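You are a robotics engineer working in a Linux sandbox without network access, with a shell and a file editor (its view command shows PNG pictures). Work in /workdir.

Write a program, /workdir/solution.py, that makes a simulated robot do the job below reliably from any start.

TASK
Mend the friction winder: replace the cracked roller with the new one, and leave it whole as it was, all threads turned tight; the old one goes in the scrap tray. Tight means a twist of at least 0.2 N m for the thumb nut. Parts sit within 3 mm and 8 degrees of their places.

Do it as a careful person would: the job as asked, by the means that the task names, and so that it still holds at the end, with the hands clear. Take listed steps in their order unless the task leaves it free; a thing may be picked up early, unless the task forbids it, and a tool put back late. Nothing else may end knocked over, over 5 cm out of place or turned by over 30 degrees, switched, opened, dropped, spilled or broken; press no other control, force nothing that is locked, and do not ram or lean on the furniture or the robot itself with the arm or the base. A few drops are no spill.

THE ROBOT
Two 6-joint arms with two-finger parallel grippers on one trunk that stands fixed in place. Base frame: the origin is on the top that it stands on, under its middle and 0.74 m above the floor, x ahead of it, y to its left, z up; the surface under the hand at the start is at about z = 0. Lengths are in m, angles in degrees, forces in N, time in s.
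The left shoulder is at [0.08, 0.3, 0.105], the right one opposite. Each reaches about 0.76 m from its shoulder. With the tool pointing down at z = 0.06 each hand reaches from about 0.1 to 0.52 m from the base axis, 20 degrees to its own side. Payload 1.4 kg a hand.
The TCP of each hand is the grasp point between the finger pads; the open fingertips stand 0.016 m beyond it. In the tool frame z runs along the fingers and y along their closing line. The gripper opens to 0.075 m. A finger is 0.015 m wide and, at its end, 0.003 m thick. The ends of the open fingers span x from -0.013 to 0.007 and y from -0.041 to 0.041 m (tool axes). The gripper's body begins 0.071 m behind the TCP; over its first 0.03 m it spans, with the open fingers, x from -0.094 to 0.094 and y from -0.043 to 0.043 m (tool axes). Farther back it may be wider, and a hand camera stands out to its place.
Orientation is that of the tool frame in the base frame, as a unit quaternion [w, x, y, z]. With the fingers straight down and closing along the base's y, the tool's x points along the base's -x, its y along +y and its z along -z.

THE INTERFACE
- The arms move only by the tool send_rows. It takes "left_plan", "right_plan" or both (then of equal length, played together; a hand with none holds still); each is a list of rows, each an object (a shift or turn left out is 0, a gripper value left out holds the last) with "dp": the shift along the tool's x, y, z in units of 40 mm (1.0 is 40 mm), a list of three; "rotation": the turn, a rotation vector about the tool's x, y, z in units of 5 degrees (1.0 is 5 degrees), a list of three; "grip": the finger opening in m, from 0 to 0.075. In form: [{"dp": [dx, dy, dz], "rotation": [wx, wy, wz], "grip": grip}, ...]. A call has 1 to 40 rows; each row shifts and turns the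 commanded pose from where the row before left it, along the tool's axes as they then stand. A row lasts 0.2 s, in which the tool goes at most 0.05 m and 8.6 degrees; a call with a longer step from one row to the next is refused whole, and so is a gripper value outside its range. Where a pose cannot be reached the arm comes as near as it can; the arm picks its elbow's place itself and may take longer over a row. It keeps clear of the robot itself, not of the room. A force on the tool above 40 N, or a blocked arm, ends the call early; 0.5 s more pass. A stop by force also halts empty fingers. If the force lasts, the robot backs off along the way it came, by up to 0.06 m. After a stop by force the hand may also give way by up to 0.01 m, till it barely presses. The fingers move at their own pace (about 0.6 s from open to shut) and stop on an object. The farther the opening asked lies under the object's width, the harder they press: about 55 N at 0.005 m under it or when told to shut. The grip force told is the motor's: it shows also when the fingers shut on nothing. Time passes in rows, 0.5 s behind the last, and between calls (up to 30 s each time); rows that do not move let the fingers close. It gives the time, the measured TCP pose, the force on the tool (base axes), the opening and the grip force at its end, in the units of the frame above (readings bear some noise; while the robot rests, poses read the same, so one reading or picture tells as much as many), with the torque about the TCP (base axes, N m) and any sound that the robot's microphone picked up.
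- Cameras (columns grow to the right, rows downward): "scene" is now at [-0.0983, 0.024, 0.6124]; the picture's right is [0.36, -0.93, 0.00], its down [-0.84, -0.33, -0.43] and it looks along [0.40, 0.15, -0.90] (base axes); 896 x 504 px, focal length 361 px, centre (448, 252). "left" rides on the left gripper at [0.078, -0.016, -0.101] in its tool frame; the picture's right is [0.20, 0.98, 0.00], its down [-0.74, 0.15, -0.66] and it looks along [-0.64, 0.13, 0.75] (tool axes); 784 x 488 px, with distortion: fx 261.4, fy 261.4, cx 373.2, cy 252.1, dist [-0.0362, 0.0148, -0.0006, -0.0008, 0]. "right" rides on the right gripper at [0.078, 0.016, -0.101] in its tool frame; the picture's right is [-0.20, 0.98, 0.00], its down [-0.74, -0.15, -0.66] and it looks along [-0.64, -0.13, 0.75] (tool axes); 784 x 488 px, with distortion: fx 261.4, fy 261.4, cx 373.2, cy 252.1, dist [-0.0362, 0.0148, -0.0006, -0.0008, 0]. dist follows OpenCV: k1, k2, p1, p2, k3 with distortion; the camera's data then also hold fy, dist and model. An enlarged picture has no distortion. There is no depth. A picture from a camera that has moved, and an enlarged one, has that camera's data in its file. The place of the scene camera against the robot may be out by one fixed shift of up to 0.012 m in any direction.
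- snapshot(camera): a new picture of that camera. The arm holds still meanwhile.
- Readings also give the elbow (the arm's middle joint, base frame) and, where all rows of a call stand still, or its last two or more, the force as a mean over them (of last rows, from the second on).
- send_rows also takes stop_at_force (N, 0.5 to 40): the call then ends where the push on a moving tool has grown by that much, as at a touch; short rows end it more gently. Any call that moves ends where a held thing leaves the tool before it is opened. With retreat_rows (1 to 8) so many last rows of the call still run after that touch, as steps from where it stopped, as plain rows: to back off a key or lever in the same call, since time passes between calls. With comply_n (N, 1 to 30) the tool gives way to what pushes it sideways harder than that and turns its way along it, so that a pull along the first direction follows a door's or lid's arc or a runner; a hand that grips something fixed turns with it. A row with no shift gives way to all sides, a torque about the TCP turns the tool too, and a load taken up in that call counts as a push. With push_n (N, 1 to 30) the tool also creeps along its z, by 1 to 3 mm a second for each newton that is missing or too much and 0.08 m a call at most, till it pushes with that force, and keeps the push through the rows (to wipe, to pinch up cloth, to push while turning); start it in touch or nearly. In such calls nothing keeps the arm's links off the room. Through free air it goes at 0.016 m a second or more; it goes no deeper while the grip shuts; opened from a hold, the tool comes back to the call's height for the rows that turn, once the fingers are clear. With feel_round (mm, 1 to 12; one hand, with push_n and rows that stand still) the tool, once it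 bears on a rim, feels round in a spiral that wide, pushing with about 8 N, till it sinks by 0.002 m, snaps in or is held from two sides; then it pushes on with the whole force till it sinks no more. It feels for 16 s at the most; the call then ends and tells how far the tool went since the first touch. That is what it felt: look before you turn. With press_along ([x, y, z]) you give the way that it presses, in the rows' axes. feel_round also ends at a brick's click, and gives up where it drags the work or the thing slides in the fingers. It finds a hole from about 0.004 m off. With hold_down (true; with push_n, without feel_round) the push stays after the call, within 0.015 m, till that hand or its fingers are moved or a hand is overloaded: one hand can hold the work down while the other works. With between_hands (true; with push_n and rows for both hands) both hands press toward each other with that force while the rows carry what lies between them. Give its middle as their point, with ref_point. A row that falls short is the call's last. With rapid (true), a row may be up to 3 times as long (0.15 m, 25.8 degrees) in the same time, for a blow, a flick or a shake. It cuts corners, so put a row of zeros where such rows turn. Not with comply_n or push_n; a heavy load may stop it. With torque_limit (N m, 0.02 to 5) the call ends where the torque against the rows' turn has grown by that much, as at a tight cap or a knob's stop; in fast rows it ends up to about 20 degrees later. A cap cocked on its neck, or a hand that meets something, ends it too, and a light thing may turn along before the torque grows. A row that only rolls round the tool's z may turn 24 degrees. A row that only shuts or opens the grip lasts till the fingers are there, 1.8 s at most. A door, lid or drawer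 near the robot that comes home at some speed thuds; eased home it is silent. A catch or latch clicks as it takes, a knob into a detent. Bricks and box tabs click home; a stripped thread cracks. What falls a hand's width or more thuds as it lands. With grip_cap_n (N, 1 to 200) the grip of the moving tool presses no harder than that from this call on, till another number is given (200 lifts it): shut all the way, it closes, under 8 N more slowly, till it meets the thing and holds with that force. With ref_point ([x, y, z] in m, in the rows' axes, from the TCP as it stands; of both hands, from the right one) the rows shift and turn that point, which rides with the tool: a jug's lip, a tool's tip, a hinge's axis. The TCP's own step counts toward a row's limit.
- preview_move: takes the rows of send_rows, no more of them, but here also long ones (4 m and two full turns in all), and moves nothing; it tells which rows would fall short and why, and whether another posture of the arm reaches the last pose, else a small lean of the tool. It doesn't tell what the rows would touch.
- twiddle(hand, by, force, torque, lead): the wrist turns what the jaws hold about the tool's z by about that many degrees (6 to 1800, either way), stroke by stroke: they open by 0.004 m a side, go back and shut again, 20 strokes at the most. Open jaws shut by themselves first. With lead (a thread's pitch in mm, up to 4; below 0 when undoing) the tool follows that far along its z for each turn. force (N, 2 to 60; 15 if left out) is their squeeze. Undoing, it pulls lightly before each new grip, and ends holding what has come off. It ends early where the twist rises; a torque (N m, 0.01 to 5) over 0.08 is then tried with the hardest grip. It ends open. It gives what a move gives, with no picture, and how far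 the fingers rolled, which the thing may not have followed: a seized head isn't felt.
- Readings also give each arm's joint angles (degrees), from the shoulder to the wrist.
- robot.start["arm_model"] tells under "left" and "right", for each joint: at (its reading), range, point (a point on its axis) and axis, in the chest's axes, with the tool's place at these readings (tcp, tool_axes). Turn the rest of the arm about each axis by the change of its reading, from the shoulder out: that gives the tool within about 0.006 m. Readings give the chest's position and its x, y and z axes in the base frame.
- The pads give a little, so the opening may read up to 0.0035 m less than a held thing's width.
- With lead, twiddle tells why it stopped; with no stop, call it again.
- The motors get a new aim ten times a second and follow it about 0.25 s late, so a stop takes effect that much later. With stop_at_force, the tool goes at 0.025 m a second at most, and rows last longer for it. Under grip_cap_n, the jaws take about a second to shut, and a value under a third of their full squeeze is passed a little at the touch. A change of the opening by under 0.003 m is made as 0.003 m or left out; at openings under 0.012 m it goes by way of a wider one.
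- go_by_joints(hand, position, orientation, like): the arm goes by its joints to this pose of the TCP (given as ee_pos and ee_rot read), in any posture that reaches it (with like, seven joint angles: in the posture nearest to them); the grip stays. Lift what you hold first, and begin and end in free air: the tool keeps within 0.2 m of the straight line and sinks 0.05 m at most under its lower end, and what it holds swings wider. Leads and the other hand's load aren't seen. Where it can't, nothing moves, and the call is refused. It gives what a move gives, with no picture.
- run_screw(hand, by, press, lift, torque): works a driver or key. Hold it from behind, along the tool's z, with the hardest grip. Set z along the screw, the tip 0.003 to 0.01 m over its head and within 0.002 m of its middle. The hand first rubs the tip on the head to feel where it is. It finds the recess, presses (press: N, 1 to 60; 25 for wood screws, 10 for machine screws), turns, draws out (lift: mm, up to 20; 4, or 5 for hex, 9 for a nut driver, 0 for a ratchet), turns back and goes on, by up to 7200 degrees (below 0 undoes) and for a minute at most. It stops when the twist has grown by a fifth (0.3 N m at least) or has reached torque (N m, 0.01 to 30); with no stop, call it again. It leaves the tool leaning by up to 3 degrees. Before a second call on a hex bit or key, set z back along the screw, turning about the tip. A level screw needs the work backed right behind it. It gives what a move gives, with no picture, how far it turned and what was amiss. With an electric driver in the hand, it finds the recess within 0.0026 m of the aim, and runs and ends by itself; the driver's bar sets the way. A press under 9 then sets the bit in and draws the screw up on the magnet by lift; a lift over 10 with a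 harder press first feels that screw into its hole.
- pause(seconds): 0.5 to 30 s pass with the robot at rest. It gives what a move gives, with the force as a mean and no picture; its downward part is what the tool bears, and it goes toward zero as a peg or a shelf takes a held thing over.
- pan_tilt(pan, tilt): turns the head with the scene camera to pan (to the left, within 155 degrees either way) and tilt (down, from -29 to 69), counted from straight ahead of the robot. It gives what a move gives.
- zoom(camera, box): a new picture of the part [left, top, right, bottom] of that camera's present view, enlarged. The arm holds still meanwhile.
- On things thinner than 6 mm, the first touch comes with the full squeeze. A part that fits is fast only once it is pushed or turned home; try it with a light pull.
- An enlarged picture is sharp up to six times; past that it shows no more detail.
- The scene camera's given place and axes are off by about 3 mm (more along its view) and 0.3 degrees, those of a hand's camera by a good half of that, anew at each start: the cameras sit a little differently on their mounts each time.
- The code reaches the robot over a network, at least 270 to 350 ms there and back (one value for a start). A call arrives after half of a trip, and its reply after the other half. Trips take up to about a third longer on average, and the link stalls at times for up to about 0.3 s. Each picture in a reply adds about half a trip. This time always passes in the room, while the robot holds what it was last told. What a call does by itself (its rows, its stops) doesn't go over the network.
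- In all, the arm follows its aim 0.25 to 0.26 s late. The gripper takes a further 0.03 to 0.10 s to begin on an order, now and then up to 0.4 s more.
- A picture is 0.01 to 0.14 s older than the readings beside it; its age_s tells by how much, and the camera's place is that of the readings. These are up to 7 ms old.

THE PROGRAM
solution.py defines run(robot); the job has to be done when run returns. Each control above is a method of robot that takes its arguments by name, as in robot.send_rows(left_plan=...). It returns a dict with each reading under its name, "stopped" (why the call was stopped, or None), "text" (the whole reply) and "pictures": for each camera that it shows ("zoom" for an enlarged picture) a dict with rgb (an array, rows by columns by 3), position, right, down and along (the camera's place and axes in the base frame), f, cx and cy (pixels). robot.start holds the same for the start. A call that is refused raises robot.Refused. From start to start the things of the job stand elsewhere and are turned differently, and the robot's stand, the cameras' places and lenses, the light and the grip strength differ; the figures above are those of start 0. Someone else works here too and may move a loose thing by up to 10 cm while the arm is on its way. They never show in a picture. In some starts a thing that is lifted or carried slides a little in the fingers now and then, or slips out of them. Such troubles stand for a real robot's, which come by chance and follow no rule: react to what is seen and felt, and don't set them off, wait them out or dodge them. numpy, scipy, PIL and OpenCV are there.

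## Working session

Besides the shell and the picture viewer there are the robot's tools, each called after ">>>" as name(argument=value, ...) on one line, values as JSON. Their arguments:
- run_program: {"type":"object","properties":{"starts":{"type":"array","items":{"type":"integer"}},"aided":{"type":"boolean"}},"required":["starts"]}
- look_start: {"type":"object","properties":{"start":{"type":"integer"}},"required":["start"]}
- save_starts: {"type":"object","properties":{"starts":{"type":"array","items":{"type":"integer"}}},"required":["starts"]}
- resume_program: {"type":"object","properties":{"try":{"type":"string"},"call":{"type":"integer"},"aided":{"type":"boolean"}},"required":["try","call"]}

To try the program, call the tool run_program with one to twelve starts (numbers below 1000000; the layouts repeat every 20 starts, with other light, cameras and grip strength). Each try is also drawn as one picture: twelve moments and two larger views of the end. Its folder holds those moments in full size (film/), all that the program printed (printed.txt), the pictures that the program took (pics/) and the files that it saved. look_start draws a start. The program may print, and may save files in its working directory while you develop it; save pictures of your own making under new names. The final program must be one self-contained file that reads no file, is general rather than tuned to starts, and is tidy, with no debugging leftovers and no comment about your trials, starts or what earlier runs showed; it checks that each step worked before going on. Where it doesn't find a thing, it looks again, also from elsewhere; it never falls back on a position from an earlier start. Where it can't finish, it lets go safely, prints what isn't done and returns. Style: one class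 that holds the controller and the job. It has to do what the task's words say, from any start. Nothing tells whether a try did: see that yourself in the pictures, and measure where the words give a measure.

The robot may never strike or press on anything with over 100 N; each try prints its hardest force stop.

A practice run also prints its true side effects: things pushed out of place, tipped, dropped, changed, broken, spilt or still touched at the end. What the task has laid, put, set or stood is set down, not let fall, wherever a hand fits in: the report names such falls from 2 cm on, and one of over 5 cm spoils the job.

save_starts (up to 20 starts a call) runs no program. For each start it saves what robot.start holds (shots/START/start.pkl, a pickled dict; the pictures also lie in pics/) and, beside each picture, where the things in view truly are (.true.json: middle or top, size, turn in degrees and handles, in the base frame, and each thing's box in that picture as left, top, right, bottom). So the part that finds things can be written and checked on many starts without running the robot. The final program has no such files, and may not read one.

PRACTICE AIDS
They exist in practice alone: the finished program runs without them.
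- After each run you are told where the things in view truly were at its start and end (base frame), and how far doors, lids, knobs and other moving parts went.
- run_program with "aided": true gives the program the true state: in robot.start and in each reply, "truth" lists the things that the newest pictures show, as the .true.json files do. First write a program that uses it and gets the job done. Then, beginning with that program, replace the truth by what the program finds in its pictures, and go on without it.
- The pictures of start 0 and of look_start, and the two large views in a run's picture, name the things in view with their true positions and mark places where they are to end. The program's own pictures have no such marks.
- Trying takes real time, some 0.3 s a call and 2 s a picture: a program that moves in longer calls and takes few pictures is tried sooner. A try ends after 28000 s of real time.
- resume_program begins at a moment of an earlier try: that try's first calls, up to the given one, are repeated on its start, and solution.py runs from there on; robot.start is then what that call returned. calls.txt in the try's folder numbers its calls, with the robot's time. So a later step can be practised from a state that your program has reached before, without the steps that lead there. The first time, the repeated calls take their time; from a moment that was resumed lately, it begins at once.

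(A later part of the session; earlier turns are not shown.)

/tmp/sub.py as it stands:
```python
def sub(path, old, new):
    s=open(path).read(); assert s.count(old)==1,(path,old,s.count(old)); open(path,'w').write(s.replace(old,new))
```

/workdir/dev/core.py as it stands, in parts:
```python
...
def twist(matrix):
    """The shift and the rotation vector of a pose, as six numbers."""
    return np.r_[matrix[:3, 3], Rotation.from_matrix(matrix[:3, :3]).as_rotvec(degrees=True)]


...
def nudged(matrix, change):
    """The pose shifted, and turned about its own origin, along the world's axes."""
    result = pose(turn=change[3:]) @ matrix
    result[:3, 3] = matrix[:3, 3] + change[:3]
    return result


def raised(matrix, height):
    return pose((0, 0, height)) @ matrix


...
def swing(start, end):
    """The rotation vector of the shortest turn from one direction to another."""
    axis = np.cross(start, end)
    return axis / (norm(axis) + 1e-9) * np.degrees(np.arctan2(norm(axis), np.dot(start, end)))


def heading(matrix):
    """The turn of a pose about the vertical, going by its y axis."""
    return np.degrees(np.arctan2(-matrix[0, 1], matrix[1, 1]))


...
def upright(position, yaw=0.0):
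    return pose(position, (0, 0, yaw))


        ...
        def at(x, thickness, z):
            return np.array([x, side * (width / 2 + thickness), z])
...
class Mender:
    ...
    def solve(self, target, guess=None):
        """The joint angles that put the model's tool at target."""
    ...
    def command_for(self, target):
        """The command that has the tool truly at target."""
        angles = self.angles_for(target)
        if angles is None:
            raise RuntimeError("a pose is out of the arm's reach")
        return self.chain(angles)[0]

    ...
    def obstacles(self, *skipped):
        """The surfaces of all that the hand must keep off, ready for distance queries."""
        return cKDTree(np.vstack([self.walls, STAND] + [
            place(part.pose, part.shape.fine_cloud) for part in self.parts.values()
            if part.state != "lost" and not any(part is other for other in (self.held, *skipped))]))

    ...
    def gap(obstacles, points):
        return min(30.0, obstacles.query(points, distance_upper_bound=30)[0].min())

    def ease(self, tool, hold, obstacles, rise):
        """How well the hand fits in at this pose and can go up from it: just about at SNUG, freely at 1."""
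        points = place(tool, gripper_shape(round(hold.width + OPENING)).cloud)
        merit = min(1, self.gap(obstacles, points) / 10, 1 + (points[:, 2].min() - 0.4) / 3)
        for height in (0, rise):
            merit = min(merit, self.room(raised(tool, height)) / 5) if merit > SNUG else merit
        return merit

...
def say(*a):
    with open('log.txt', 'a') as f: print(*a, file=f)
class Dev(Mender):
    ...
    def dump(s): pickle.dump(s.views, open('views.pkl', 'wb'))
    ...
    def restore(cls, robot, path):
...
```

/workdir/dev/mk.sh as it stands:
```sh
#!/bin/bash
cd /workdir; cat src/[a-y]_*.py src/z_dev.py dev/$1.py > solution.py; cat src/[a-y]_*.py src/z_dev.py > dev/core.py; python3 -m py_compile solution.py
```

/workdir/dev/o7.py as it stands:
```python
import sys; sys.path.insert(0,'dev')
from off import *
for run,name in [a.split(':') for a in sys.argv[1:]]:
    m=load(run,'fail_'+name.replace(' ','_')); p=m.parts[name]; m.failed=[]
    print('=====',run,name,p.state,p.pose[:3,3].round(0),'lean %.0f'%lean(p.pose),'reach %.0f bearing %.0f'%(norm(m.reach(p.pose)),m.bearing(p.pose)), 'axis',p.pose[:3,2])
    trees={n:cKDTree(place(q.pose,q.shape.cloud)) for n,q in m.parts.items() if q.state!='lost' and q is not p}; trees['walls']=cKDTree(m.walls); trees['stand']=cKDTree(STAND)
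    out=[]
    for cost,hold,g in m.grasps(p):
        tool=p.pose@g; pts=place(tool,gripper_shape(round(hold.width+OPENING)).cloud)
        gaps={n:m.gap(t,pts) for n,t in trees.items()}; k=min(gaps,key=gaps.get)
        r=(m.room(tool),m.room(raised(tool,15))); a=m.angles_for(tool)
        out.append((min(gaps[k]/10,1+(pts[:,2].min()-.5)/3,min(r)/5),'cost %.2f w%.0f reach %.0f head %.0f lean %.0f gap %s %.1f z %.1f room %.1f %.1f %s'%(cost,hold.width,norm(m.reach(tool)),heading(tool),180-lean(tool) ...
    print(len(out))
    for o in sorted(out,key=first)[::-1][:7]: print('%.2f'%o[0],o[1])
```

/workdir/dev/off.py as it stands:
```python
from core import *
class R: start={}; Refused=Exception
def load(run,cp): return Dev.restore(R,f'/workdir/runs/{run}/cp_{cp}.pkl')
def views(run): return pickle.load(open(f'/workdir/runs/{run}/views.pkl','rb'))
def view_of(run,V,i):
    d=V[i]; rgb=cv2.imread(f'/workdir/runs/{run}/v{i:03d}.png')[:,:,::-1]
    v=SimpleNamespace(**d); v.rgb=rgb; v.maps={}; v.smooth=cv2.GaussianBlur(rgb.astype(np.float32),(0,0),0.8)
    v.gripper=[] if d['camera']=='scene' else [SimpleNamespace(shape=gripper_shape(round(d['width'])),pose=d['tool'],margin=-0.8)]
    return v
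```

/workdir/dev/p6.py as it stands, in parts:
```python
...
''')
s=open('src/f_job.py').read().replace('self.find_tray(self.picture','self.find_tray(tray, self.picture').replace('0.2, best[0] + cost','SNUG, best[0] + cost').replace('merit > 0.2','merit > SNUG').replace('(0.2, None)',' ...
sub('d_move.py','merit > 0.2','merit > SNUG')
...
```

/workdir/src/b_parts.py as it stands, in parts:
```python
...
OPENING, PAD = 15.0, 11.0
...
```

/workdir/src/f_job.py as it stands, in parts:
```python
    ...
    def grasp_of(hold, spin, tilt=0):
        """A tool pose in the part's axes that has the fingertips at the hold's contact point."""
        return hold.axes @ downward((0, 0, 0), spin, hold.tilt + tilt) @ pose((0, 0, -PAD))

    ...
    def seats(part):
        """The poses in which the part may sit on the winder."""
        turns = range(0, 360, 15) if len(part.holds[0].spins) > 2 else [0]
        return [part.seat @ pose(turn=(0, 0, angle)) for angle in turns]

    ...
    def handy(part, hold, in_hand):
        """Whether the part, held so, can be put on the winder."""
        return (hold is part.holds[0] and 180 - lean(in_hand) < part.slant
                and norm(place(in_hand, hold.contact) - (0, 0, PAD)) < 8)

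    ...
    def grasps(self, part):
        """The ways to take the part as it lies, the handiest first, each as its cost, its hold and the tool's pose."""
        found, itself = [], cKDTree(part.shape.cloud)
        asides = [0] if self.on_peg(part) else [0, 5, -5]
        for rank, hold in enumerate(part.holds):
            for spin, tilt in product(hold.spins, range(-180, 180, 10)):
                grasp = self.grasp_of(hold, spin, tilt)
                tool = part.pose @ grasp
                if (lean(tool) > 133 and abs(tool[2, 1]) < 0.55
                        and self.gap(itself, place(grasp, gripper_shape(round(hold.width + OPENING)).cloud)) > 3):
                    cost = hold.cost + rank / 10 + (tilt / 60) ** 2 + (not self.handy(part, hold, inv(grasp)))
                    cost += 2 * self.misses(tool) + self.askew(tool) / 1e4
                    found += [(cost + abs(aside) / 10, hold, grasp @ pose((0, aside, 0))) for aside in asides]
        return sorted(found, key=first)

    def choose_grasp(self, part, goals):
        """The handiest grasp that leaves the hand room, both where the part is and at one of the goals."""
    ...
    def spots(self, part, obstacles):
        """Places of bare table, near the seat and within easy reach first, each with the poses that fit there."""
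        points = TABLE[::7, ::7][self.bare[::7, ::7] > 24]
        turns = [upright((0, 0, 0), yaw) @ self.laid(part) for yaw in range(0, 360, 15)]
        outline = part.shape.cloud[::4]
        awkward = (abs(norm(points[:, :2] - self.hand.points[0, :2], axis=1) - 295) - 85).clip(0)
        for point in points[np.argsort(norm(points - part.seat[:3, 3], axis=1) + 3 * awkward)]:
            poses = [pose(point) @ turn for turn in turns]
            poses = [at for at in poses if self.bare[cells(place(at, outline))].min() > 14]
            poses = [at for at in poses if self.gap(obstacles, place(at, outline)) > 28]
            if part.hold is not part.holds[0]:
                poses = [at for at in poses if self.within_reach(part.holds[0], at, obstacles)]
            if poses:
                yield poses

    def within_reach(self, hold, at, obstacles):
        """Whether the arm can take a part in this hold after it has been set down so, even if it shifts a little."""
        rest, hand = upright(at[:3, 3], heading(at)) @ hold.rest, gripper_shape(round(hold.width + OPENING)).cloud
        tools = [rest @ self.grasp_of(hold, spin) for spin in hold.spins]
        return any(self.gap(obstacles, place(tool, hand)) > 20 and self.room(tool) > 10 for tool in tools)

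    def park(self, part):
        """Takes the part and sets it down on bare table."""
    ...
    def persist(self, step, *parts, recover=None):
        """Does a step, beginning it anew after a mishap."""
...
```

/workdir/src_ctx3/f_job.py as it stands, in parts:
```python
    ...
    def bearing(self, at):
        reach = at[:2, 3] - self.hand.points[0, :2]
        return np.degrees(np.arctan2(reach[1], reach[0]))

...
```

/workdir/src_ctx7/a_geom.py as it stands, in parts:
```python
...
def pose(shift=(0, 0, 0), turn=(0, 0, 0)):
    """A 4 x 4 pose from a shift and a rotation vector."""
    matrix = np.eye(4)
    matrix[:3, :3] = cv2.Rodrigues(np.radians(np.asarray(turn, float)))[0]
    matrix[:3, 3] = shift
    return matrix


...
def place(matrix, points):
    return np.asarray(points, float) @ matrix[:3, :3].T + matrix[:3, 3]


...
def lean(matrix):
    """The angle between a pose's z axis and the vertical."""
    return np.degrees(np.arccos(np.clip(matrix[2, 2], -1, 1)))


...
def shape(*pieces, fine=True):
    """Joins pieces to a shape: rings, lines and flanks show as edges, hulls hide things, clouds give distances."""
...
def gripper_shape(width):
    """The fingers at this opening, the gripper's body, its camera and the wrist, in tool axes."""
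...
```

```bash
cd /workdir && python3 dev/o7.py 042_start19:bar 042_start13:cone 042_start9:crank 2>&1 | cut -c1-200; grep -n "INJECT crank " runs/042_start9/log.txt; awk 'NR>=1064 && NR<=1300' runs/042_start9/log.txt | grep -v '^      \. ' | cut -c1-210 | head -90
```

```text
===== 042_start19 bar loose [339. 154.   0.] lean 0 reach 315 bearing -28 axis [-0.01 -0.    1.  ]
198
0.56 cost 1.92 w30 reach 331 head -91 lean 20 gap base 5.6 z 1.1 room 45.6 42.3 [ 32.  14. 113.  42.  72. -56.]
0.50 cost 2.06 w30 reach 330 head -91 lean 30 gap base 5.0 z 0.3 room 51.8 48.4 [ 27.  11. 119.  36.  62. -59.]
0.45 cost 1.83 w30 reach 332 head -91 lean 10 gap base 4.5 z 2.0 room 39.1 35.8 [ 36.  18. 107.  49.  81. -53.]
0.40 cost 1.83 w30 reach 341 head -91 lean 10 gap base 4.0 z 2.1 room 38.3 35.1 [ 35.  20. 104.  50.  81. -54.]
0.35 cost 1.81 w30 reach 333 head -91 lean 0 gap base 3.5 z 3.1 room 32.0 28.9 [ 40.  24. 100.  56.  89. -49.]
0.34 cost 1.92 w30 reach 340 head -91 lean 20 gap base 3.4 z 1.1 room 44.8 41.5 [ 31.  16. 111.  43.  72. -57.]
0.29 cost 1.84 w30 reach 341 head 89 lean 10 gap base 2.9 z 2.4 room 4.9 5.0 [ 22.  14. 116.  46.  80. 113.]
===== 042_start13 cone loose [144. 153.  33.] lean 104 reach 169 bearing -60 axis [-0.3   0.92 -0.24]
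492
-0.45 cost 4.48 w37 reach 114 head -80 lean 30 gap crank 18.7 z -3.2 room -2.3 0.4 [ 33.  -7. 140.  66.  66. -50.]
-0.58 cost 4.39 w37 reach 148 head 100 lean 30 gap stand 14.9 z 5.9 room -2.9 -2.9 [ 19. -13. 145.  71.  70. 116.]
-0.78 cost 4.98 w37 reach 150 head 100 lean 29 gap wheel 21.9 z 6.0 room -3.9 -3.8 [ 27.  -7. 139.  75.  76. 122.]
-0.95 cost 4.48 w37 reach 148 head 100 lean 29 gap wheel 26.4 z 8.4 room -4.7 -4.7 [ 28.  -9. 139.  75.  75. 123.]
-1.06 cost 3.89 w37 reach 146 head 100 lean 30 gap stand 15.0 z 8.3 room -5.3 -5.2 [ 20. -14. 145.  72.  70. 117.]
-1.12 cost 4.98 w37 reach 146 head 100 lean 29 gap base 30.0 z 10.8 room -5.6 -5.5 [ 29. -10. 140.  76.  75. 124.]
-1.13 cost 5.52 w37 reach 133 head 100 lean 32 gap wheel 20.1 z 0.2 room -5.6 -5.6 [ 30.  -4. 137.  78.  82. 124.]
===== 042_start9 crank loose [320. 256.  15.] lean 89 reach 264 bearing -10 axis [0.87 0.49 0.01]
183
0.54 cost 4.96 w54 reach 265 head 29 lean 22 gap walls 5.4 z -0.7 room 41.1 43.5 [  1.  -4. 134.  31.  92.  30.]
0.45 cost 4.46 w54 reach 268 head 29 lean 22 gap walls 4.5 z 0.0 room 41.8 44.2 [  1.  -3. 133.  31.  93.  31.]
0.43 cost 4.96 w54 reach 271 head 29 lean 22 gap walls 4.3 z 0.8 room 42.4 44.8 [  2.  -3. 133.  31.  93.  32.]
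0.32 cost 5.06 w14 reach 276 head 29 lean 31 gap walls 8.7 z -1.5 room 36.7 39.0 [-13.  -4. 138.  21.  74.  24.]
0.28 cost 5.06 w14 reach 277 head 29 lean 22 gap walls 2.8 z 1.0 room 43.6 45.9 [ -3.  -1. 131.  30.  91.  27.]
0.15 cost 4.48 w14 reach 279 head 29 lean 14 gap walls 1.5 z 1.9 room 47.4 43.8 [ -6.   7. 122.  41.  86.  24.]
0.14 cost 3.88 w54 reach 270 head 29 lean 14 gap walls 1.4 z 0.9 room 47.4 43.8 [ -2.   5. 124.  41.  87.  28.]
1065:INJECT crank [101.  50. 113.]
INJECT crank [101.  50. 113.]
MISHAP the crank has left the fingers
recover
 take_bearings True a v200 0.86 n1532 [ 1.2  0.1 -0.3 -0.4  0.3 -0.2] 
fit crank
 fetch crank
  seek crank
   take_bearings True a v201 0.87 n1538 [-0.6 -0.3 -0.2 -0.   0.   0.2] 
   find_tray False False v202 [204. 365.] 13
   spot crank
    take_bearings True a v203 0.88 n1151 [ 0.4  1.9  1.   0.1 -0.2 -0.2] 
    find_tray False False v204 [204. 365.] 13
    identify crank
    -> v205 merit 1.11 score 0.83 ['23(l90) 0.66/0.83', '12(l90) 0.66/0.83', '13(l90) 0.65/0.83', '22(l90) 0.66/0.83'] est [143.5  76.   12.7] lean 89.5 err [ 0.8 -1.5  1.7] true tilt 90 45s
  reach_for crank
   take_bearings False a v206 0.91 n130 [-0.7 -1.7  0.4 -0.7 -0.4  0.3] 
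   locate crank True s v207 0.93 n174 [ 1.4 -0.8 -0.4 -0.  -0.2  0.1] est [144.9  75.3  12.3] lean 89.3 err [ 2.2 -2.2  1.3] true tilt 90
  check_grasp  a v208 0.91 n148 [ 0.5  0.5 -0.  -0.   0.1  0.4] est [142.5  76.4  20.1] lean 90.2 err [ 1.9 -2.1  2.1] true tilt 91
  park crank
   check_grasp  a v209 0.92 n148 [ 0. -0. -0.  0.  0. -0.] est [142.5  76.1  20.3] lean 90.2 err [ 1.9 -2.4  1.3] true tilt 91
   check_grasp  a v210 0.94 n148 [-0.1  0.   0.2 -0.2 -0.  -0.1] est [119.4 138.7  43.8] lean 61.2 err [ 3.8 -2.3  1.8] true tilt 62
   set_down crank
    lower
    spot crank
     take_bearings True a v211 0.83 n1142 [ 0.2 -1.   0.3  0.1  0.1  0.2] 
     find_tray False True v212 [201. 364.] 13
     identify crank
     -> v213 merit 1.23 score 0.94 ['18(l90) 0.68/0.94', '20(l90) 0.69/0.94', '19(l90) 0.69/0.94', '25(l90) 0.55/0.28'] est [121.  142.7  13. ] lean 89.6 err [ 0.5 -0.4  2. ] true tilt 90 46s
  reach_for crank
   take_bearings True a v214 0.92 n385 [ 2.2 -0.4 -2.3 -0.2 -0.8 -0.2] 
   locate crank True s v215 0.81 n181 [ 0.5 -0.2 -1.5 -0.2  0.9 -0.3] est [121.6 142.5  11.5] lean 90.4 err [ 1.  -0.6  0.5] true tilt 90
MISHAP the left hand was held up: it met something
recover
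 take_bearings True a v216 0.84 n1524 [-1.8  0.1  0.9 -0.3  0.6  0.2] 
fit crank
 fetch crank
  check_grasp  a v217 0.22 n161 [-0.4 -0.   0.9 -0.   0.5  0.7] s v217 0.86 n160 [ 6.9  0.1  2.4 -0.3  1.8  0.4] est [  3.9  55.6 162.2] lean 75.1 err [-0.1 -0.5 -0.8] true tilt 75
  park crank
   check_grasp  a v218 0.85 n160 [ 0. -0.  0. -0.  0.  0.] est [  3.9  55.6 162.2] lean 75.1 err [-0.1 -0.5 -0.8] true tilt 75
   check_grasp  a v219 0.84 n160 [-0.1  0.   0.1 -0.2 -0.1 -0. ] est [111.  148.5  45.1] lean 42.7 err [ 4.6 -0.4  1.1] true tilt 43
   set_down crank
    lower
    spot crank
     take_bearings True a v220 0.83 n1118 [-0.6 -0.   0.9  0.2  0.1  0.2] 
     find_tray False True v221 [201. 364.] 13
     identify crank
     -> v222 merit 1.18 score 0.92 ['19(l90) 0.68/0.92', '20(l90) 0.67/0.92', '18(l90) 0.67/0.92', '21(l90) 0.64/0.28'] est [130.9 156.2  12.9] lean 89.5 err [ 0.6 -1.1  1.9] true tilt 90 41s
  reach_for crank
   take_bearings False a v223 0.00 n0 [0. 0. 0. 0. 0. 0.] s v223 0.00 n0 [0. 0. 0. 0. 0. 0.] 
   locate crank True s v224 0.94 n164 [ 2.7 -0.4 -0.2 -0.1 -0.3  0.1] est [133.6 155.8  12.7] lean 89.2 err [ 3.3 -1.5  1.7] true tilt 90
  check_grasp  a v225 0.91 n144 [-0.7  0.5  0.2 -0.2  0.3  0.4] est [131.8 160.6  13.3] lean 90.1 err [ 3.6 -0.7  2.3] true tilt 91
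  park crank
   check_grasp  a v226 0.94 n144 [-0.  0.  0. -0. -0. -0.] est [131.9 160.6  13.3] lean 90.1 err [ 3.7 -0.7  2.3] true tilt 91
   check_grasp  a v227 0.89 n144 [-0.   0.   0.1 -0.1 -0.  -0.1] est [124.3 141.7  38.5] lean 72.4 err [ 3.7 -1.5  1.5] true tilt 73
   set_down crank
    lower
    spot crank
     take_bearings True a v228 0.83 n1129 [-0.3 -0.2  0.2  0.  -0.  -0. ] 
     find_tray False True v229 [201. 364.] 13
     identify crank
     -> v230 merit 1.20 score 0.91 ['19(l90) 0.65/0.91', '18(l90) 0.64/0.91', '20(l90) 0.65/0.90', '25(l90) 0.51/0.54'] est [124.2 146.4  13. ] lean 89.6 err [ 0.8 -0.8  2. ] true tilt 90 36s
  reach_for crank
   take_bearings False a v231 0.32 n110 [ 1.7  0.5  1.8 -0.   0.7 -1.1] s v231 0.91 n106 [-0.2  1.  -2.6 -0.1 -1.4 -0.3] 
   locate crank True s v232 0.87 n180 [ 1.6  0.5  1.1  0.1 -0.1  0. ] est [125.8 146.9  14.1] lean 89.6 err [ 2.4 -0.3  3.1] true tilt 90
  check_grasp  a v233 0.90 n147 [ 0.6 -0.  -0.3 -0.  -0.   0.1] est [121.6 143.   23.4] lean 90.3 err [ 2.1 -0.1  3.4] true tilt 91
  park crank
   check_grasp  a v234 0.89 n147 [ 0.   0.  -0.1 -0.  -0.  -0.1] est [121.6 143.   23.4] lean 90.3 err [ 2.1 -0.1  3.4] true tilt 91
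   check_grasp  a v235 0.80 n147 [-0.1 -0.1  0.1 -0.2 -0.1  0. ] est [116.3 153.5  43.9] lean 58.2 err [ 3.  -0.5  1.9] true tilt 59
   set_down crank
    lower
    spot crank
     take_bearings True a v236 0.83 n1137 [ 0.4  0.5  0.1 -0.   0.1 -0.1] 
     find_tray False True v237 [201. 364.] 13
     identify crank
     -> v238 merit 1.14 score 0.88 ['19(l90) 0.67/0.88', '18(l90) 0.66/0.88', '20(l90) 0.66/0.88', '21(l90) 0.61/0.76'] est [124.7 144.2  13. ] lean 89.5 err [ 1.2 -1.   2. ] true tilt 90 44s
  reach_for crank
   take_bearings False a v239 0.95 n42 [-2.  -0.4 -0.1 -0.  -0.1 -0.3] 
   locate crank True s v240 0.95 n163 [ 2.5 -0.4 -0.1  0.  -0.3  0.1] est [127.2 143.8  12.8] lean 89.2 err [ 3.7 -1.4  1.8] true tilt 90
  check_grasp  a v241 0.93 n145 [-0.2  0.5 -0.1  0.6  0.2  0.9] est [121.3 150.2  12.7] lean 90.1 err [ 3.9 -0.8  1.7] true tilt 91
  park crank
   check_grasp  a v242 0.91 n145 [ 0. -0. -0.  0. -0.  0.] est [121.3 150.2  12.7] lean 90.1 err [ 3.9 -0.8  1.7] true tilt 91
   check_grasp  a v243 0.85 n145 [-0.1  0.   0.1 -0.2  0.  -0.1] est [122.9 140.6  35.5] lean 73.2 err [ 4.3 -1.5  2.5] true tilt 74
   set_down crank
    lower
    spot crank
     take_bearings True a v244 0.83 n1146 [-0.2 -0.1  0.   0.  -0.1  0. ] 
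     find_tray False True v245 [201. 364.] 13
     identify crank
     -> v246 merit 1.21 score 0.90 ['21(l90) 0.20/0.90', '18(l90) 0.64/0.90', '19(l90) 0.65/0.90', '20(l90) 0.65/0.90'] est [119.8 146.9  13.1] lean 89.7 err [ 0.4 -1.2  2.1] true tilt 90 42s
  reach_for crank
```

```bash
cd /workdir && ls runs/042_start9/film runs/042_start19/film; cat dev/sheet.py
```

```text
runs/042_start19/film:
00_0s.png
01_39s.png
02_77s.png
03_114s.png
04_168s.png
05_254s.png
06_411s.png
07_571s.png
08_774s.png
09_933s.png
10_1121s.png
11_1258s.png

runs/042_start9/film:
00_0s.png
01_72s.png
02_191s.png
03_482s.png
04_837s.png
05_1155s.png
06_1596s.png
07_2217s.png
08_2889s.png
09_3591s.png
10_4210s.png
11_4812s.png
import sys,cv2,numpy as np
def sheet(files,out,cols=3,w=600,label=True):
    ims=[]
    for f in files:
        im=cv2.imread(f) if isinstance(f,str) else f
        im=cv2.resize(im,(w,int(im.shape[0]*w/im.shape[1])),interpolation=cv2.INTER_AREA)
        if label and isinstance(f,str): cv2.putText(im,f.split('/')[-1][:-4],(3,14),0,0.5,(0,255,255),1)
        ims.append(im)
    h=max(i.shape[0] for i in ims); rows=(len(ims)+cols-1)//cols
    S=np.zeros((rows*h,cols*w,3),np.uint8)
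    for k,i in enumerate(ims): S[(k//cols)*h:(k//cols)*h+i.shape[0],(k%cols)*w:(k%cols+1)*w]=i
    cv2.imwrite(out,S)
if __name__=='__main__':
    sheet(sys.argv[4:],sys.argv[1],int(sys.argv[2]),int(sys.argv[3]))
```

```bash
cd /workdir && cat > /tmp/t1.py <<'E'
import sys; sys.path.insert(0,'dev')
from off import *
m=load('042_start19','fail_bar'); p=m.parts['bar']
obs=m.obstacles(p)
out=[]
for cost,hold,g in m.grasps(p):
    tool=p.pose@g; pts=place(tool,gripper_shape(round(hold.width+OPENING)).cloud)
    out.append((m.ease(tool,hold,obs,15),cost,m.gap(obs,pts),hold.contact,hold.width, round(180-lean(tool))))
for o in sorted(out,key=first)[::-1][:8]: print(o)
print(place(inv(m.winder)@p.pose,p.shape.corners).round(1))
E
python3 /tmp/t1.py; sed -n 1,400p src/a_geom.py | grep -n "def gripper_shape" ; awk '/def gripper_shape/,/^def tray/' src/a_geom.py | head -40; python3 dev/sheet.py /tmp/s.png 3 600 runs/042_start19/v130.png runs/042_start19/film/11_1258s.png runs/042_start9/v213.png runs/042_start9/v227.png runs/042_start9/v230.png runs/042_start9/film/11_4812s.png
```

```text
(np.float64(0.09400144110484457), np.float64(0.6229144055120296), np.float64(0.9400144110484456), (0, -4, 6.5), 29.5, 20)
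(np.float64(0.0883572635823064), np.float64(1.8333883191284965), np.float64(0.883572635823064), (0, -45, 8), 29.5, 10)
(np.float64(0.07857679052235438), np.float64(1.717428502169822), np.float64(0.7857679052235438), (0, -4, 9), 29.5, 20)
(np.float64(0.07463906496961742), np.float64(1.9166957467315737), np.float64(0.7463906496961742), (0, -45, 8), 29.5, 20)
(np.float64(0.07327346900663137), np.float64(1.4166957467315737), np.float64(0.7327346900663136), (0, -45, 8), 29.5, 20)
(np.float64(0.06799393164290882), np.float64(0.03400395276068713), np.float64(0.6799393164290882), (0, -4, 6.5), 29.5, 10)
(np.float64(0.06616858457867922), np.float64(1.9168021503140773), np.float64(0.6616858457867921), (0, -45, 8), 29.5, 20)
(np.float64(0.06064658890729231), np.float64(1.3333883191284965), np.float64(0.6064658890729231), (0, -45, 8), 29.5, 10)
[[  61.2 -104.6    0.1]
 [  61.2 -104.6    8.1]
 [  91.2 -105.1    0.3]
 [  91.2 -105.1    8.3]
 [  95.4  126.4    0.7]
 [  95.3  126.4    8.7]
 [  65.4  127.     0.6]
 [  65.3  127.     8.6]]
142:def gripper_shape(width):
def gripper_shape(width):
    """The fingers at this opening, the gripper's body, its camera and the wrist, in tool axes."""
    pieces = []
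    for side in (1, -1):
        def at(x, thickness, z):
            return np.array([x, side * (width / 2 + thickness), z])
        front, heel, back = at(7, 0, 16), at(-5.4, 0, 16), at(-41.6, 1.6, -25)
        tip, knee, root = at(7, 3.0, 16), at(7, 7.8, -10.9), at(7, 23.4, -48)
        pieces.append({"lines": [(a + 0.1 * (b - a), b + 0.1 * (a - b)) for a, b in
                                 ((front, heel), (heel, back), (tip, knee), (knee, root))] + [(front, tip)],
                       "hulls": [np.array([front, heel, tip, knee, at(-5.4, 3, 16), at(7, 1, -10.9),
                                           at(-29, 1, -10.9), at(-29, 7, -10.9)]),
                                 np.array([knee, at(7, 1, -10.9), at(-29, 1, -10.9), at(-29, 7, -10.9),
                                           at(7, 2, -68), at(7, 32, -68), at(-80, 2, -68), at(-80, 25, -68)])]})
    return shape(*pieces, block((-90, 5), (-60, 60), (-100, -66)), block((-100, -80), (-15, 15), (-100, -58)),
                 block((82, 100), (-40, 40), (-125, -104)), block((-100, -5), (-45, 45), (-270, -130)), fine=False)


def edge_points(form, eye, spacing):
    """Points on the edges of a shape as seen from eye, and the edges' directions there."""
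    lines = [np.array(line, float) for line in form.lines]
    for y, z0, r0, z1, r1 in form.flanks:
        sight = (r0 + (r1 - r0) * (eye[2] - z0) / (z1 - z0)) / np.hypot(eye[0], eye[1] - y)
        if abs(sight) < 1:
            for angle in np.arctan2(eye[1] - y, eye[0]) + np.array([1, -1]) * np.arccos(sight):
                lines.append(np.array([(r * np.cos(angle), y + r * np.sin(angle), z)
                                       for z, r in ((z0, r0), (z1, r1))]))
    points, ways = [], []
    for start, end in lines:
        count = max(1, int(norm(end - start) / spacing))
        points.append(start + np.outer((np.arange(count) + 0.5) / count, end - start))
        ways.append(np.tile((end - start) / norm(end - start), (count, 1)))
    for y, z, radius in form.rings:
        angle = np.linspace(0, 2 * np.pi, max(16, int(2 * np.pi * radius / spacing)), endpoint=False)
        points.append(np.c_[radius * np.cos(angle), y + radius * np.sin(angle), np.full(len(angle), z)])
        ways.append(np.c_[-np.sin(angle), np.cos(angle), 0 * angle])
    return np.vstack(points), np.vstack(ways)


def hidden(things, eye, points):
```

View /tmp/s.png

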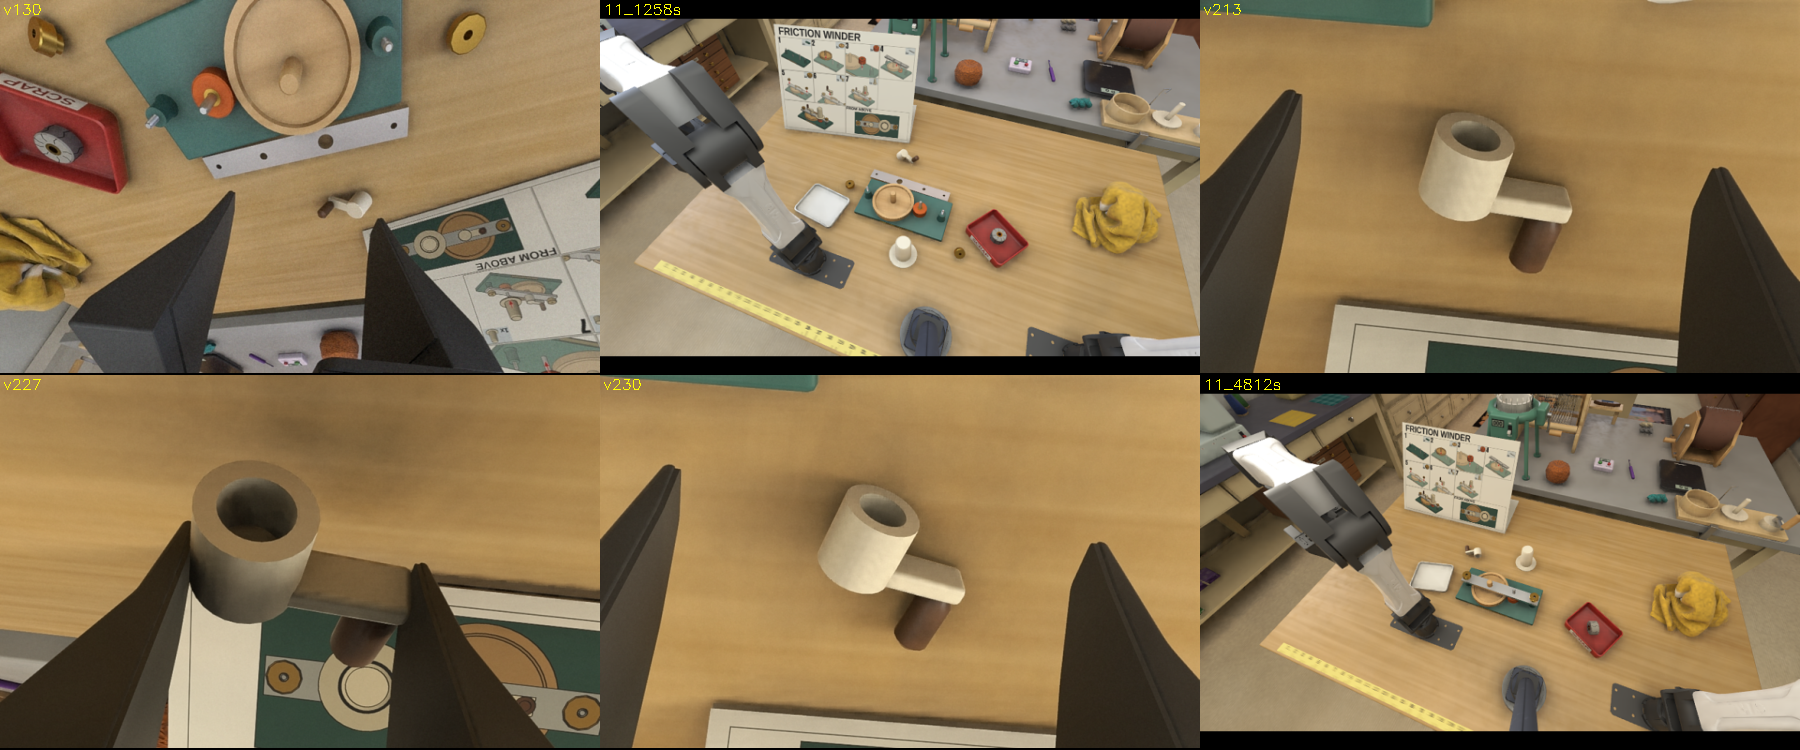

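```bash
cd /workdir && grep -l restore dev/*.py | tail -5; cat dev/z2.py 2>/dev/null | head -30; cat dev/sub.py; cat dev/o8.py; grep -n CHECKPOINT runs/042_start9/log.txt runs/042_start19/log.txt | tail -30 | grep fail
```

```text
dev/x3.py
dev/x4.py
dev/x7.py
dev/y4.py
dev/y5.py
# practice only: lets each part fall once in each step, to try the recovery
_strain = Mender.strain
def _falling(s, *targets, stride=4.0, **options):
    if getattr(s, 'armed', 0) and s.held and stride == 30.0:
        s.armed = 0; cmds = s.lines(targets, stride); k = int(s.rng.integers(1, max(2, len(cmds) - 1)))
        s.send(cmds[:k]); c = s.hand.command; big = s.held.name == 'bar'
        turn = s.rng.uniform(-1, 1, 3) * ((6, 6, 15) if big else (15, 30, 20)); up = raised(c, 12)
        end = up @ pose(turn=turn); s.send([up] + [nudged(up, offset(up, end) * i / 5) for i in range(1, 6)])
        way = np.r_[s.rng.uniform(-9, 9, 2), 0, 0, 0, 0]; c = s.hand.command
        say('INJECT', s.held.name, s.true_pose()[:3, 3].round(0))
        s.send([nudged(c, way * i) for i in (1, 2, 3)], s.held.hold.width + 14)
        s.send([s.hand.command] * 3); s.send([raised(s.hand.command, 15)] * 2, 0)
        return 'not dropped'
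    return _strain(s, *targets, stride=stride, **options)
Dev.strain = _falling
def tries(m, what, part, step):
    for attempt in range(6):
        try:
            if attempt: m.recover()
            step(part); say('RESULT ok', what, part.name, attempt); return True
        except (RuntimeError, m.robot.Refused) as e:
            last = e
            if "wasn't found" in str(e): break
    say('RESULT FAILED', what, part.name, last); print('FAILED', what, part.name, last)
    m.checkpoint('fail_' + part.name)
    m.recover()
    if m.held: m.let_go(); part.state = 'lost'; return False
    m.withdraw(); m.picture('scene'); b = m.true('base'); W = upright((*b[0][0][:2], 0), b[0][1] + 90)
    others = [p.pose[:3, 3] for p in m.parts.values() if p is not part and p.shape is NUT]
    for c, yaw, tilt in m.true(part.name):
def sub(path, old, new):
    s=open(path).read(); assert s.count(old)==1,(path,old,s.count(old)); open(path,'w').write(s.replace(old,new))
import sys,glob; sys.path.insert(0,'dev')
from off import *
def fake(m):
    def send(c,grip=None,**k):
        m.hand.command=m.hand.reading=m.hand.aim=c[-1]; m.hand.angles=m.solve(c[-1]); m.hand.push=0
        if grip is not None: m.hand.width=grip
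        m.top=max(x[2,3] for x in c)
    m.send=send
for d in sorted(glob.glob('runs/029*'))+sorted(glob.glob('runs/024*')):
    m=load(d[5:],'01' if '029' in d else 'cal'); fake(m); t0=time.time(); out=[]
    try:
        for n in ('cone','crank','crank-end nut','cone-end nut','bar'):
            p=m.parts[n]; g=m.choose_grasp(p,()) if p.shape is not NUT else m.grasp_of(p.hold,0)
            m.send([m.command_for(raised(p.pose@g,p.rise+8))],p.hold.width); p.in_hand=inv(g); m.held=p; p.state='held'
            m.pick=m.check_grasp=lambda *a:None
            def down(p,goal): p.pose=goal; p.state='loose'; m.held=None
            m.set_down=down; Mender.park(m,p)
            out.append('%s r%.0f h%.0f e%.1f'%((inv(m.winder)@p.pose)[:2,3].round().astype(int),norm(m.reach(p.pose)),m.top,m.ease(p.pose@g,p.hold,m.obstacles(p),30)))
        for n in ('bar','cone-end nut','crank-end nut','crank','cone'):
            p=m.parts[n]; g=m.choose_grasp(p,m.seats(p)); out.append('%d/%.0f/%.0f'%(m.handy(p,p.hold,inv(g)),180-lean(g),place(inv(g),p.hold.contact)[1])); p.pose=p.seat
    except RuntimeError as e: out.append(str(e))
    print(d[9:],m.winder[:2,3].round(),' | '.join(out),'%.0fs'%(time.time()-t0),flush=True)
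runs/042_start9/log.txt:2429:CHECKPOINT fail_crank 1968
runs/042_start19/log.txt:740:CHECKPOINT fail_bar 584
```

```bash
cd /workdir && sed -n 1,100p src/a_geom.py
```

```text
"""Mends the friction winder: takes it apart, swaps its cracked roller for the new one and builds it up again.

Things are found by fitting models of their shapes to the edges in the pictures. The arm's readings are off, so
the hand's camera takes its bearings from the winder again and again. Lengths are in mm, angles in degrees.
"""

from functools import cache
from itertools import pairwise, product
from operator import itemgetter
from types import SimpleNamespace

import cv2
import numpy as np
from numpy.linalg import inv, norm
from scipy.spatial import ConvexHull, cKDTree
from scipy.spatial.transform import Rotation

first = itemgetter(0)

# ---------------------------------------------------------------- rigid poses


def pose(shift=(0, 0, 0), turn=(0, 0, 0)):
    """A 4 x 4 pose from a shift and a rotation vector."""
    matrix = np.eye(4)
    matrix[:3, :3] = cv2.Rodrigues(np.radians(np.asarray(turn, float)))[0]
    matrix[:3, 3] = shift
    return matrix


def frame(axes, origin):
    """The pose that has these (rounded) axes and this origin."""
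    left, _, right = np.linalg.svd(np.transpose(axes))
    matrix = pose(origin)
    matrix[:3, :3] = left @ right
    return matrix


def twist(matrix):
    """The shift and the rotation vector of a pose, as six numbers."""
    return np.r_[matrix[:3, 3], Rotation.from_matrix(matrix[:3, :3]).as_rotvec(degrees=True)]


def offset(start, end):
    """The shift and the turn, in world axes, that lead from one pose to another."""
    return np.r_[end[:3, 3] - start[:3, 3], twist(end @ inv(start))[3:]]


def nudged(matrix, change):
    """The pose shifted, and turned about its own origin, along the world's axes."""
    result = pose(turn=change[3:]) @ matrix
    result[:3, 3] = matrix[:3, 3] + change[:3]
    return result


def raised(matrix, height):
    return pose((0, 0, height)) @ matrix


def place(matrix, points):
    return np.asarray(points, float) @ matrix[:3, :3].T + matrix[:3, 3]


def swing(start, end):
    """The rotation vector of the shortest turn from one direction to another."""
    axis = np.cross(start, end)
    return axis / (norm(axis) + 1e-9) * np.degrees(np.arctan2(norm(axis), np.dot(start, end)))


def heading(matrix):
    """The turn of a pose about the vertical, going by its y axis."""
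    return np.degrees(np.arctan2(-matrix[0, 1], matrix[1, 1]))


def lean(matrix):
    """The angle between a pose's z axis and the vertical."""
    return np.degrees(np.arccos(np.clip(matrix[2, 2], -1, 1)))


def upright(position, yaw=0.0):
    return pose(position, (0, 0, yaw))


def downward(position, yaw, pitch=0.0):
    """A tool pose with the fingers down, looking along yaw, the tips tilted ahead by pitch."""
    return upright(position, yaw) @ pose(turn=(0, 180 - pitch, 0))


def wrapped(angle):
    return (angle + 180) % 360 - 180


# ---------------------------------------------------------------- shapes


def skin(hull, grain, most):
    """Points spread over the faces of a convex hull, one for each grain of their area."""
    random = np.random.default_rng(0)
    faces = hull[ConvexHull(hull).simplices]
    areas = norm(np.cross(faces[:, 1] - faces[:, 0], faces[:, 2] - faces[:, 0]), axis=1) / 2
```

```bash
cd /workdir && cp -r src src_ctx8 && cat > /tmp/e.py <<'E'
import sys; sys.path.insert(0,'dev')
from sub import sub
f='src/f_job.py'
sub(f,"else [0, 5, -5]","else [0, 5, -5, 7, -7]")
sub(f,'''            if part.hold is not part.holds[0]:
                poses = [at for at in poses if self.within_reach(part.holds[0], at, obstacles)]
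''','''            if not self.handy(part, part.hold, part.in_hand):
                poses = [at for at in poses if self.within_reach(part, at, obstacles)]
''')
sub(f,'''    def within_reach(self, hold, at, obstacles):
        """Whether the arm can take a part in this hold after it has been set down so, even if it shifts a little."""
        rest, hand = upright(at[:3, 3], heading(at)) @ hold.rest, gripper_shape(round(hold.width + OPENING)).cloud
        tools = [rest @ self.grasp_of(hold, spin) for spin in hold.spins]
''','''    def within_reach(self, part, at, obstacles):
        """Whether the held part, once set down so, leaves room for a better grasp.

        That is its first hold if it comes to stand, and one that leans the other way if it falls back on its side.
        """
        hold, leaving = part.holds[0], at @ inv(part.in_hand)
        if lean(at @ inv(part.hold.rest)) < 28:
            tools = [upright(at[:3, 3], heading(at)) @ hold.rest @ self.grasp_of(hold, spin) for spin in hold.spins]
        else:
            tools = [nudged(leaving, np.r_[0, 0, 0, 2 * swing(leaving[:3, 2], (0, 0, -1))])]
        hand = gripper_shape(round(hold.width + OPENING)).cloud
''')
E
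python3 /tmp/e.py; cat dev/y5.py | head -30
cat > dev/z4.py <<'E'
# resume after a failed recovery
CASES = {1968: ('042_start9', 'crank'), 584: ('042_start19', 'bar')}
def run(robot):
    run_, name = CASES[1968 if robot.start['clock'] > 3000 else 584]
    m = Dev.restore(robot, '/workdir/runs/%s/cp_fail_%s.pkl' % (run_, name))
    try: m.persist(m.fit, m.parts[name]); print('OK', name)
    except Exception: say(traceback.format_exc()); print(traceback.format_exc()[-300:])
    finally: m.dump()
E
dev/mk.sh z4
cat > /tmp/t2.py <<'E'
import sys; sys.path.insert(0,'dev')
from off import *
def fake(m):
    def send(c,grip=None,**k):
        m.hand.command=m.hand.reading=m.hand.aim=c[-1]; m.hand.angles=m.solve(c[-1]); m.hand.push=0
        if grip is not None: m.hand.width=grip
    m.send=send
m=load('042_start19','fail_bar'); p=m.parts['bar']; g=m.choose_grasp(p,m.seats(p)); print(twist(g), m.handy(p,p.hold,inv(g)))
m=load('042_start9','fail_crank'); p=m.parts['crank']; fake(m); t0=time.time()
g=m.choose_grasp(p,m.seats(p)); print(p.hold.width,180-lean(g))
m.send([m.command_for(raised(p.pose@g,15))],p.hold.width); p.in_hand=inv(g); m.held=p; p.state='held'
m.pick=m.check_grasp=lambda *a:None
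def down(p,goal): p.pose=goal; p.state='loose'; m.held=None
m.set_down=down; Mender.park(m,p); print(p.pose[:3,3],lean(p.pose),heading(p.pose),m.bearing(p.pose),time.time()-t0)
p.pose=nudged(p.pose,np.r_[0,0,0,swing(p.pose[:3,2],p.pose[:3,2]*(1,1,0))]); p.pose[2,3]=13
g=m.choose_grasp(p,m.seats(p)); print(p.hold.width,180-lean(g))
E
python3 /tmp/t2.py
```

```text
def run(robot):
    m=Dev.restore(robot,'/workdir/runs/020_start0/cp_open.pkl')
    try: body(m)
    except Exception: say(traceback.format_exc()); print(traceback.format_exc()[-300:])
    finally: m.dump()
def trials(m,part,goal,offs,push):
    m.travel(raised(goal@inv(part.in_hand),part.rise+9))
    for o in offs:
        m.take_bearings(); m.check_grasp(); tool=nudged(goal@inv(part.in_hand),np.array([o[0],o[1],0,0,0,o[2]]))
        say('TRIAL',o); m.settle(raised(tool,part.rise+3),0.8); say('short',m.lower(tool))
        t=time.time(); m.send([m.hand.command]*2,push_n=push,feel_round=4,press_along=(m.hand.command[:3,:3].T@(0,0,-1)).tolist()); say('real',time.time()-t, 'short',m.true_pose()[2,3]-tool[2,3])
        m.hand.command=m.hand.reading; m.send([m.hand.command]*2)
        m.take_bearings(); m.check_grasp()
        m.strain(raised(m.true_pose(),8),raised(m.true_pose(),tool[2,3]+part.rise+14-m.true_pose()[2,3])); m.hand.command=m.hand.reading
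def body(m):
    nut=m.parts['crank-end nut']; m.fetch(nut,m.seats(nut)); m.check_grasp()
    trials(m,nut,m.choose_goal(nut,nut.in_hand,m.seats(nut),15)[1],[(0,0,0),(2,0,0),(0,-2.5,0),(-3,1.5,0)],6)
    m.fetch=lambda *a:None; m.park(nut); del m.fetch
    bar=m.parts['bar']; m.fetch(bar,m.seats(bar)); m.check_grasp()
    trials(m,bar,bar.seat,[(1.5,0,0),(0,-2,0),(-1,1,1.8)],6)
[  7.    -4.    20.   127.28 127.28  -0.  ] False
53.5 100.0
[336.   270.    11.48] 61.99999989845734 90.0 -6.203447901691836 5.42303204536438
53.5 50.0
```

>>> resume_program(try="042_start19", call=584, aided=true)

```text
start 19: the program ran to its end; ended at 1377 s after 77 calls; force stops 0; side effects: none; picture: runs/043_start19/film.png
truly, at the start (base frame, m): drive wheel middle [0.27, 0.17, 0.04], turned -90.0 degrees; new roller middle [0.205, 0.35, 0.015], turned -99.0 degrees; bridge bar middle [0.27, 0.14, 0.044], turned -90.0 degrees; thumb nut middle [0.27, 0.242, 0.056], turned -90.0 degrees; thumb nut middle [0.27, 0.038, 0.056], turned -90.0 degrees; winder crank middle [0.27, 0.184, 0.077], turned -90.0 degrees; yarn cone middle [0.27, 0.096, 0.086], turned -90.0 degrees; cracked roller middle [0.27, 0.097, 0.025], turned -90.0 degrees; winder scrap top [0.265, -0.1, 0.004], turned -127.0 degrees; yellow t-shirt middle [0.428, -0.386, 0.032], its own corners (two of the hem, then the upper outer ends) [[0.349, -0.39, 0.001], [0.421, -0.382, 0.001], [0.477, -0.484, 0.001], [0.373, -0.309, 0.001]], the middle of its top edge [0.512, -0.408, 0.005], 20% lying open; leaflet middle [0.559, 0.429, 0.133], turned -79.0 degrees; winder base middle [0.27, 0.14, 0.032], turned -90.0 degrees; spares tray middle [0.205, 0.35, 0.006], turned -99.0 degrees; scrap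 tray middle [0.265, -0.1, 0.014], turned -127.0 degrees
truly, at the end (base frame, m): drive wheel middle [0.27, 0.17, 0.04], turned -90.0 degrees; new roller middle [0.27, 0.096, 0.025], turned 126.0 degrees; bridge bar middle [0.27, 0.139, 0.044], turned -90.0 degrees; thumb nut middle [0.289, 0.308, 0.008], turned 9.0 degrees; thumb nut middle [0.198, -0.027, 0.011], turned 52.0 degrees; winder crank middle [0.482, 0.15, 0.022], turned 163.0 degrees; yarn cone middle [0.151, 0.1, 0.037], turned -120.0 degrees; cracked roller middle [0.271, -0.108, 0.015], turned -53.0 degrees; winder scrap top [0.266, -0.103, 0.004], turned -128.0 degrees; winder base middle [0.27, 0.14, 0.032], turned -90.0 degrees; spares tray middle [0.205, 0.35, 0.006], turned -99.0 degrees; scrap tray middle [0.266, -0.103, 0.014], turned -128.0 degrees; yellow t-shirt middle [0.428, -0.386, 0.032], its own corners (two of the hem, then the upper outer ends) [[0.349, -0.39, 0.001], [0.421, -0.382, 0.001], [0.477, -0.484, 0.001], [0.373, -0.309, 0.001]], the middle of its top edge [0.512, -0.408, 0.005], 20% lying open; leaflet middle [0.559, 0.429, 0.133], turned -79.0 degrees
Mishap: the left hand was held up: it met something.
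Mishap: the left hand was held up: it met something.
OK bar
```

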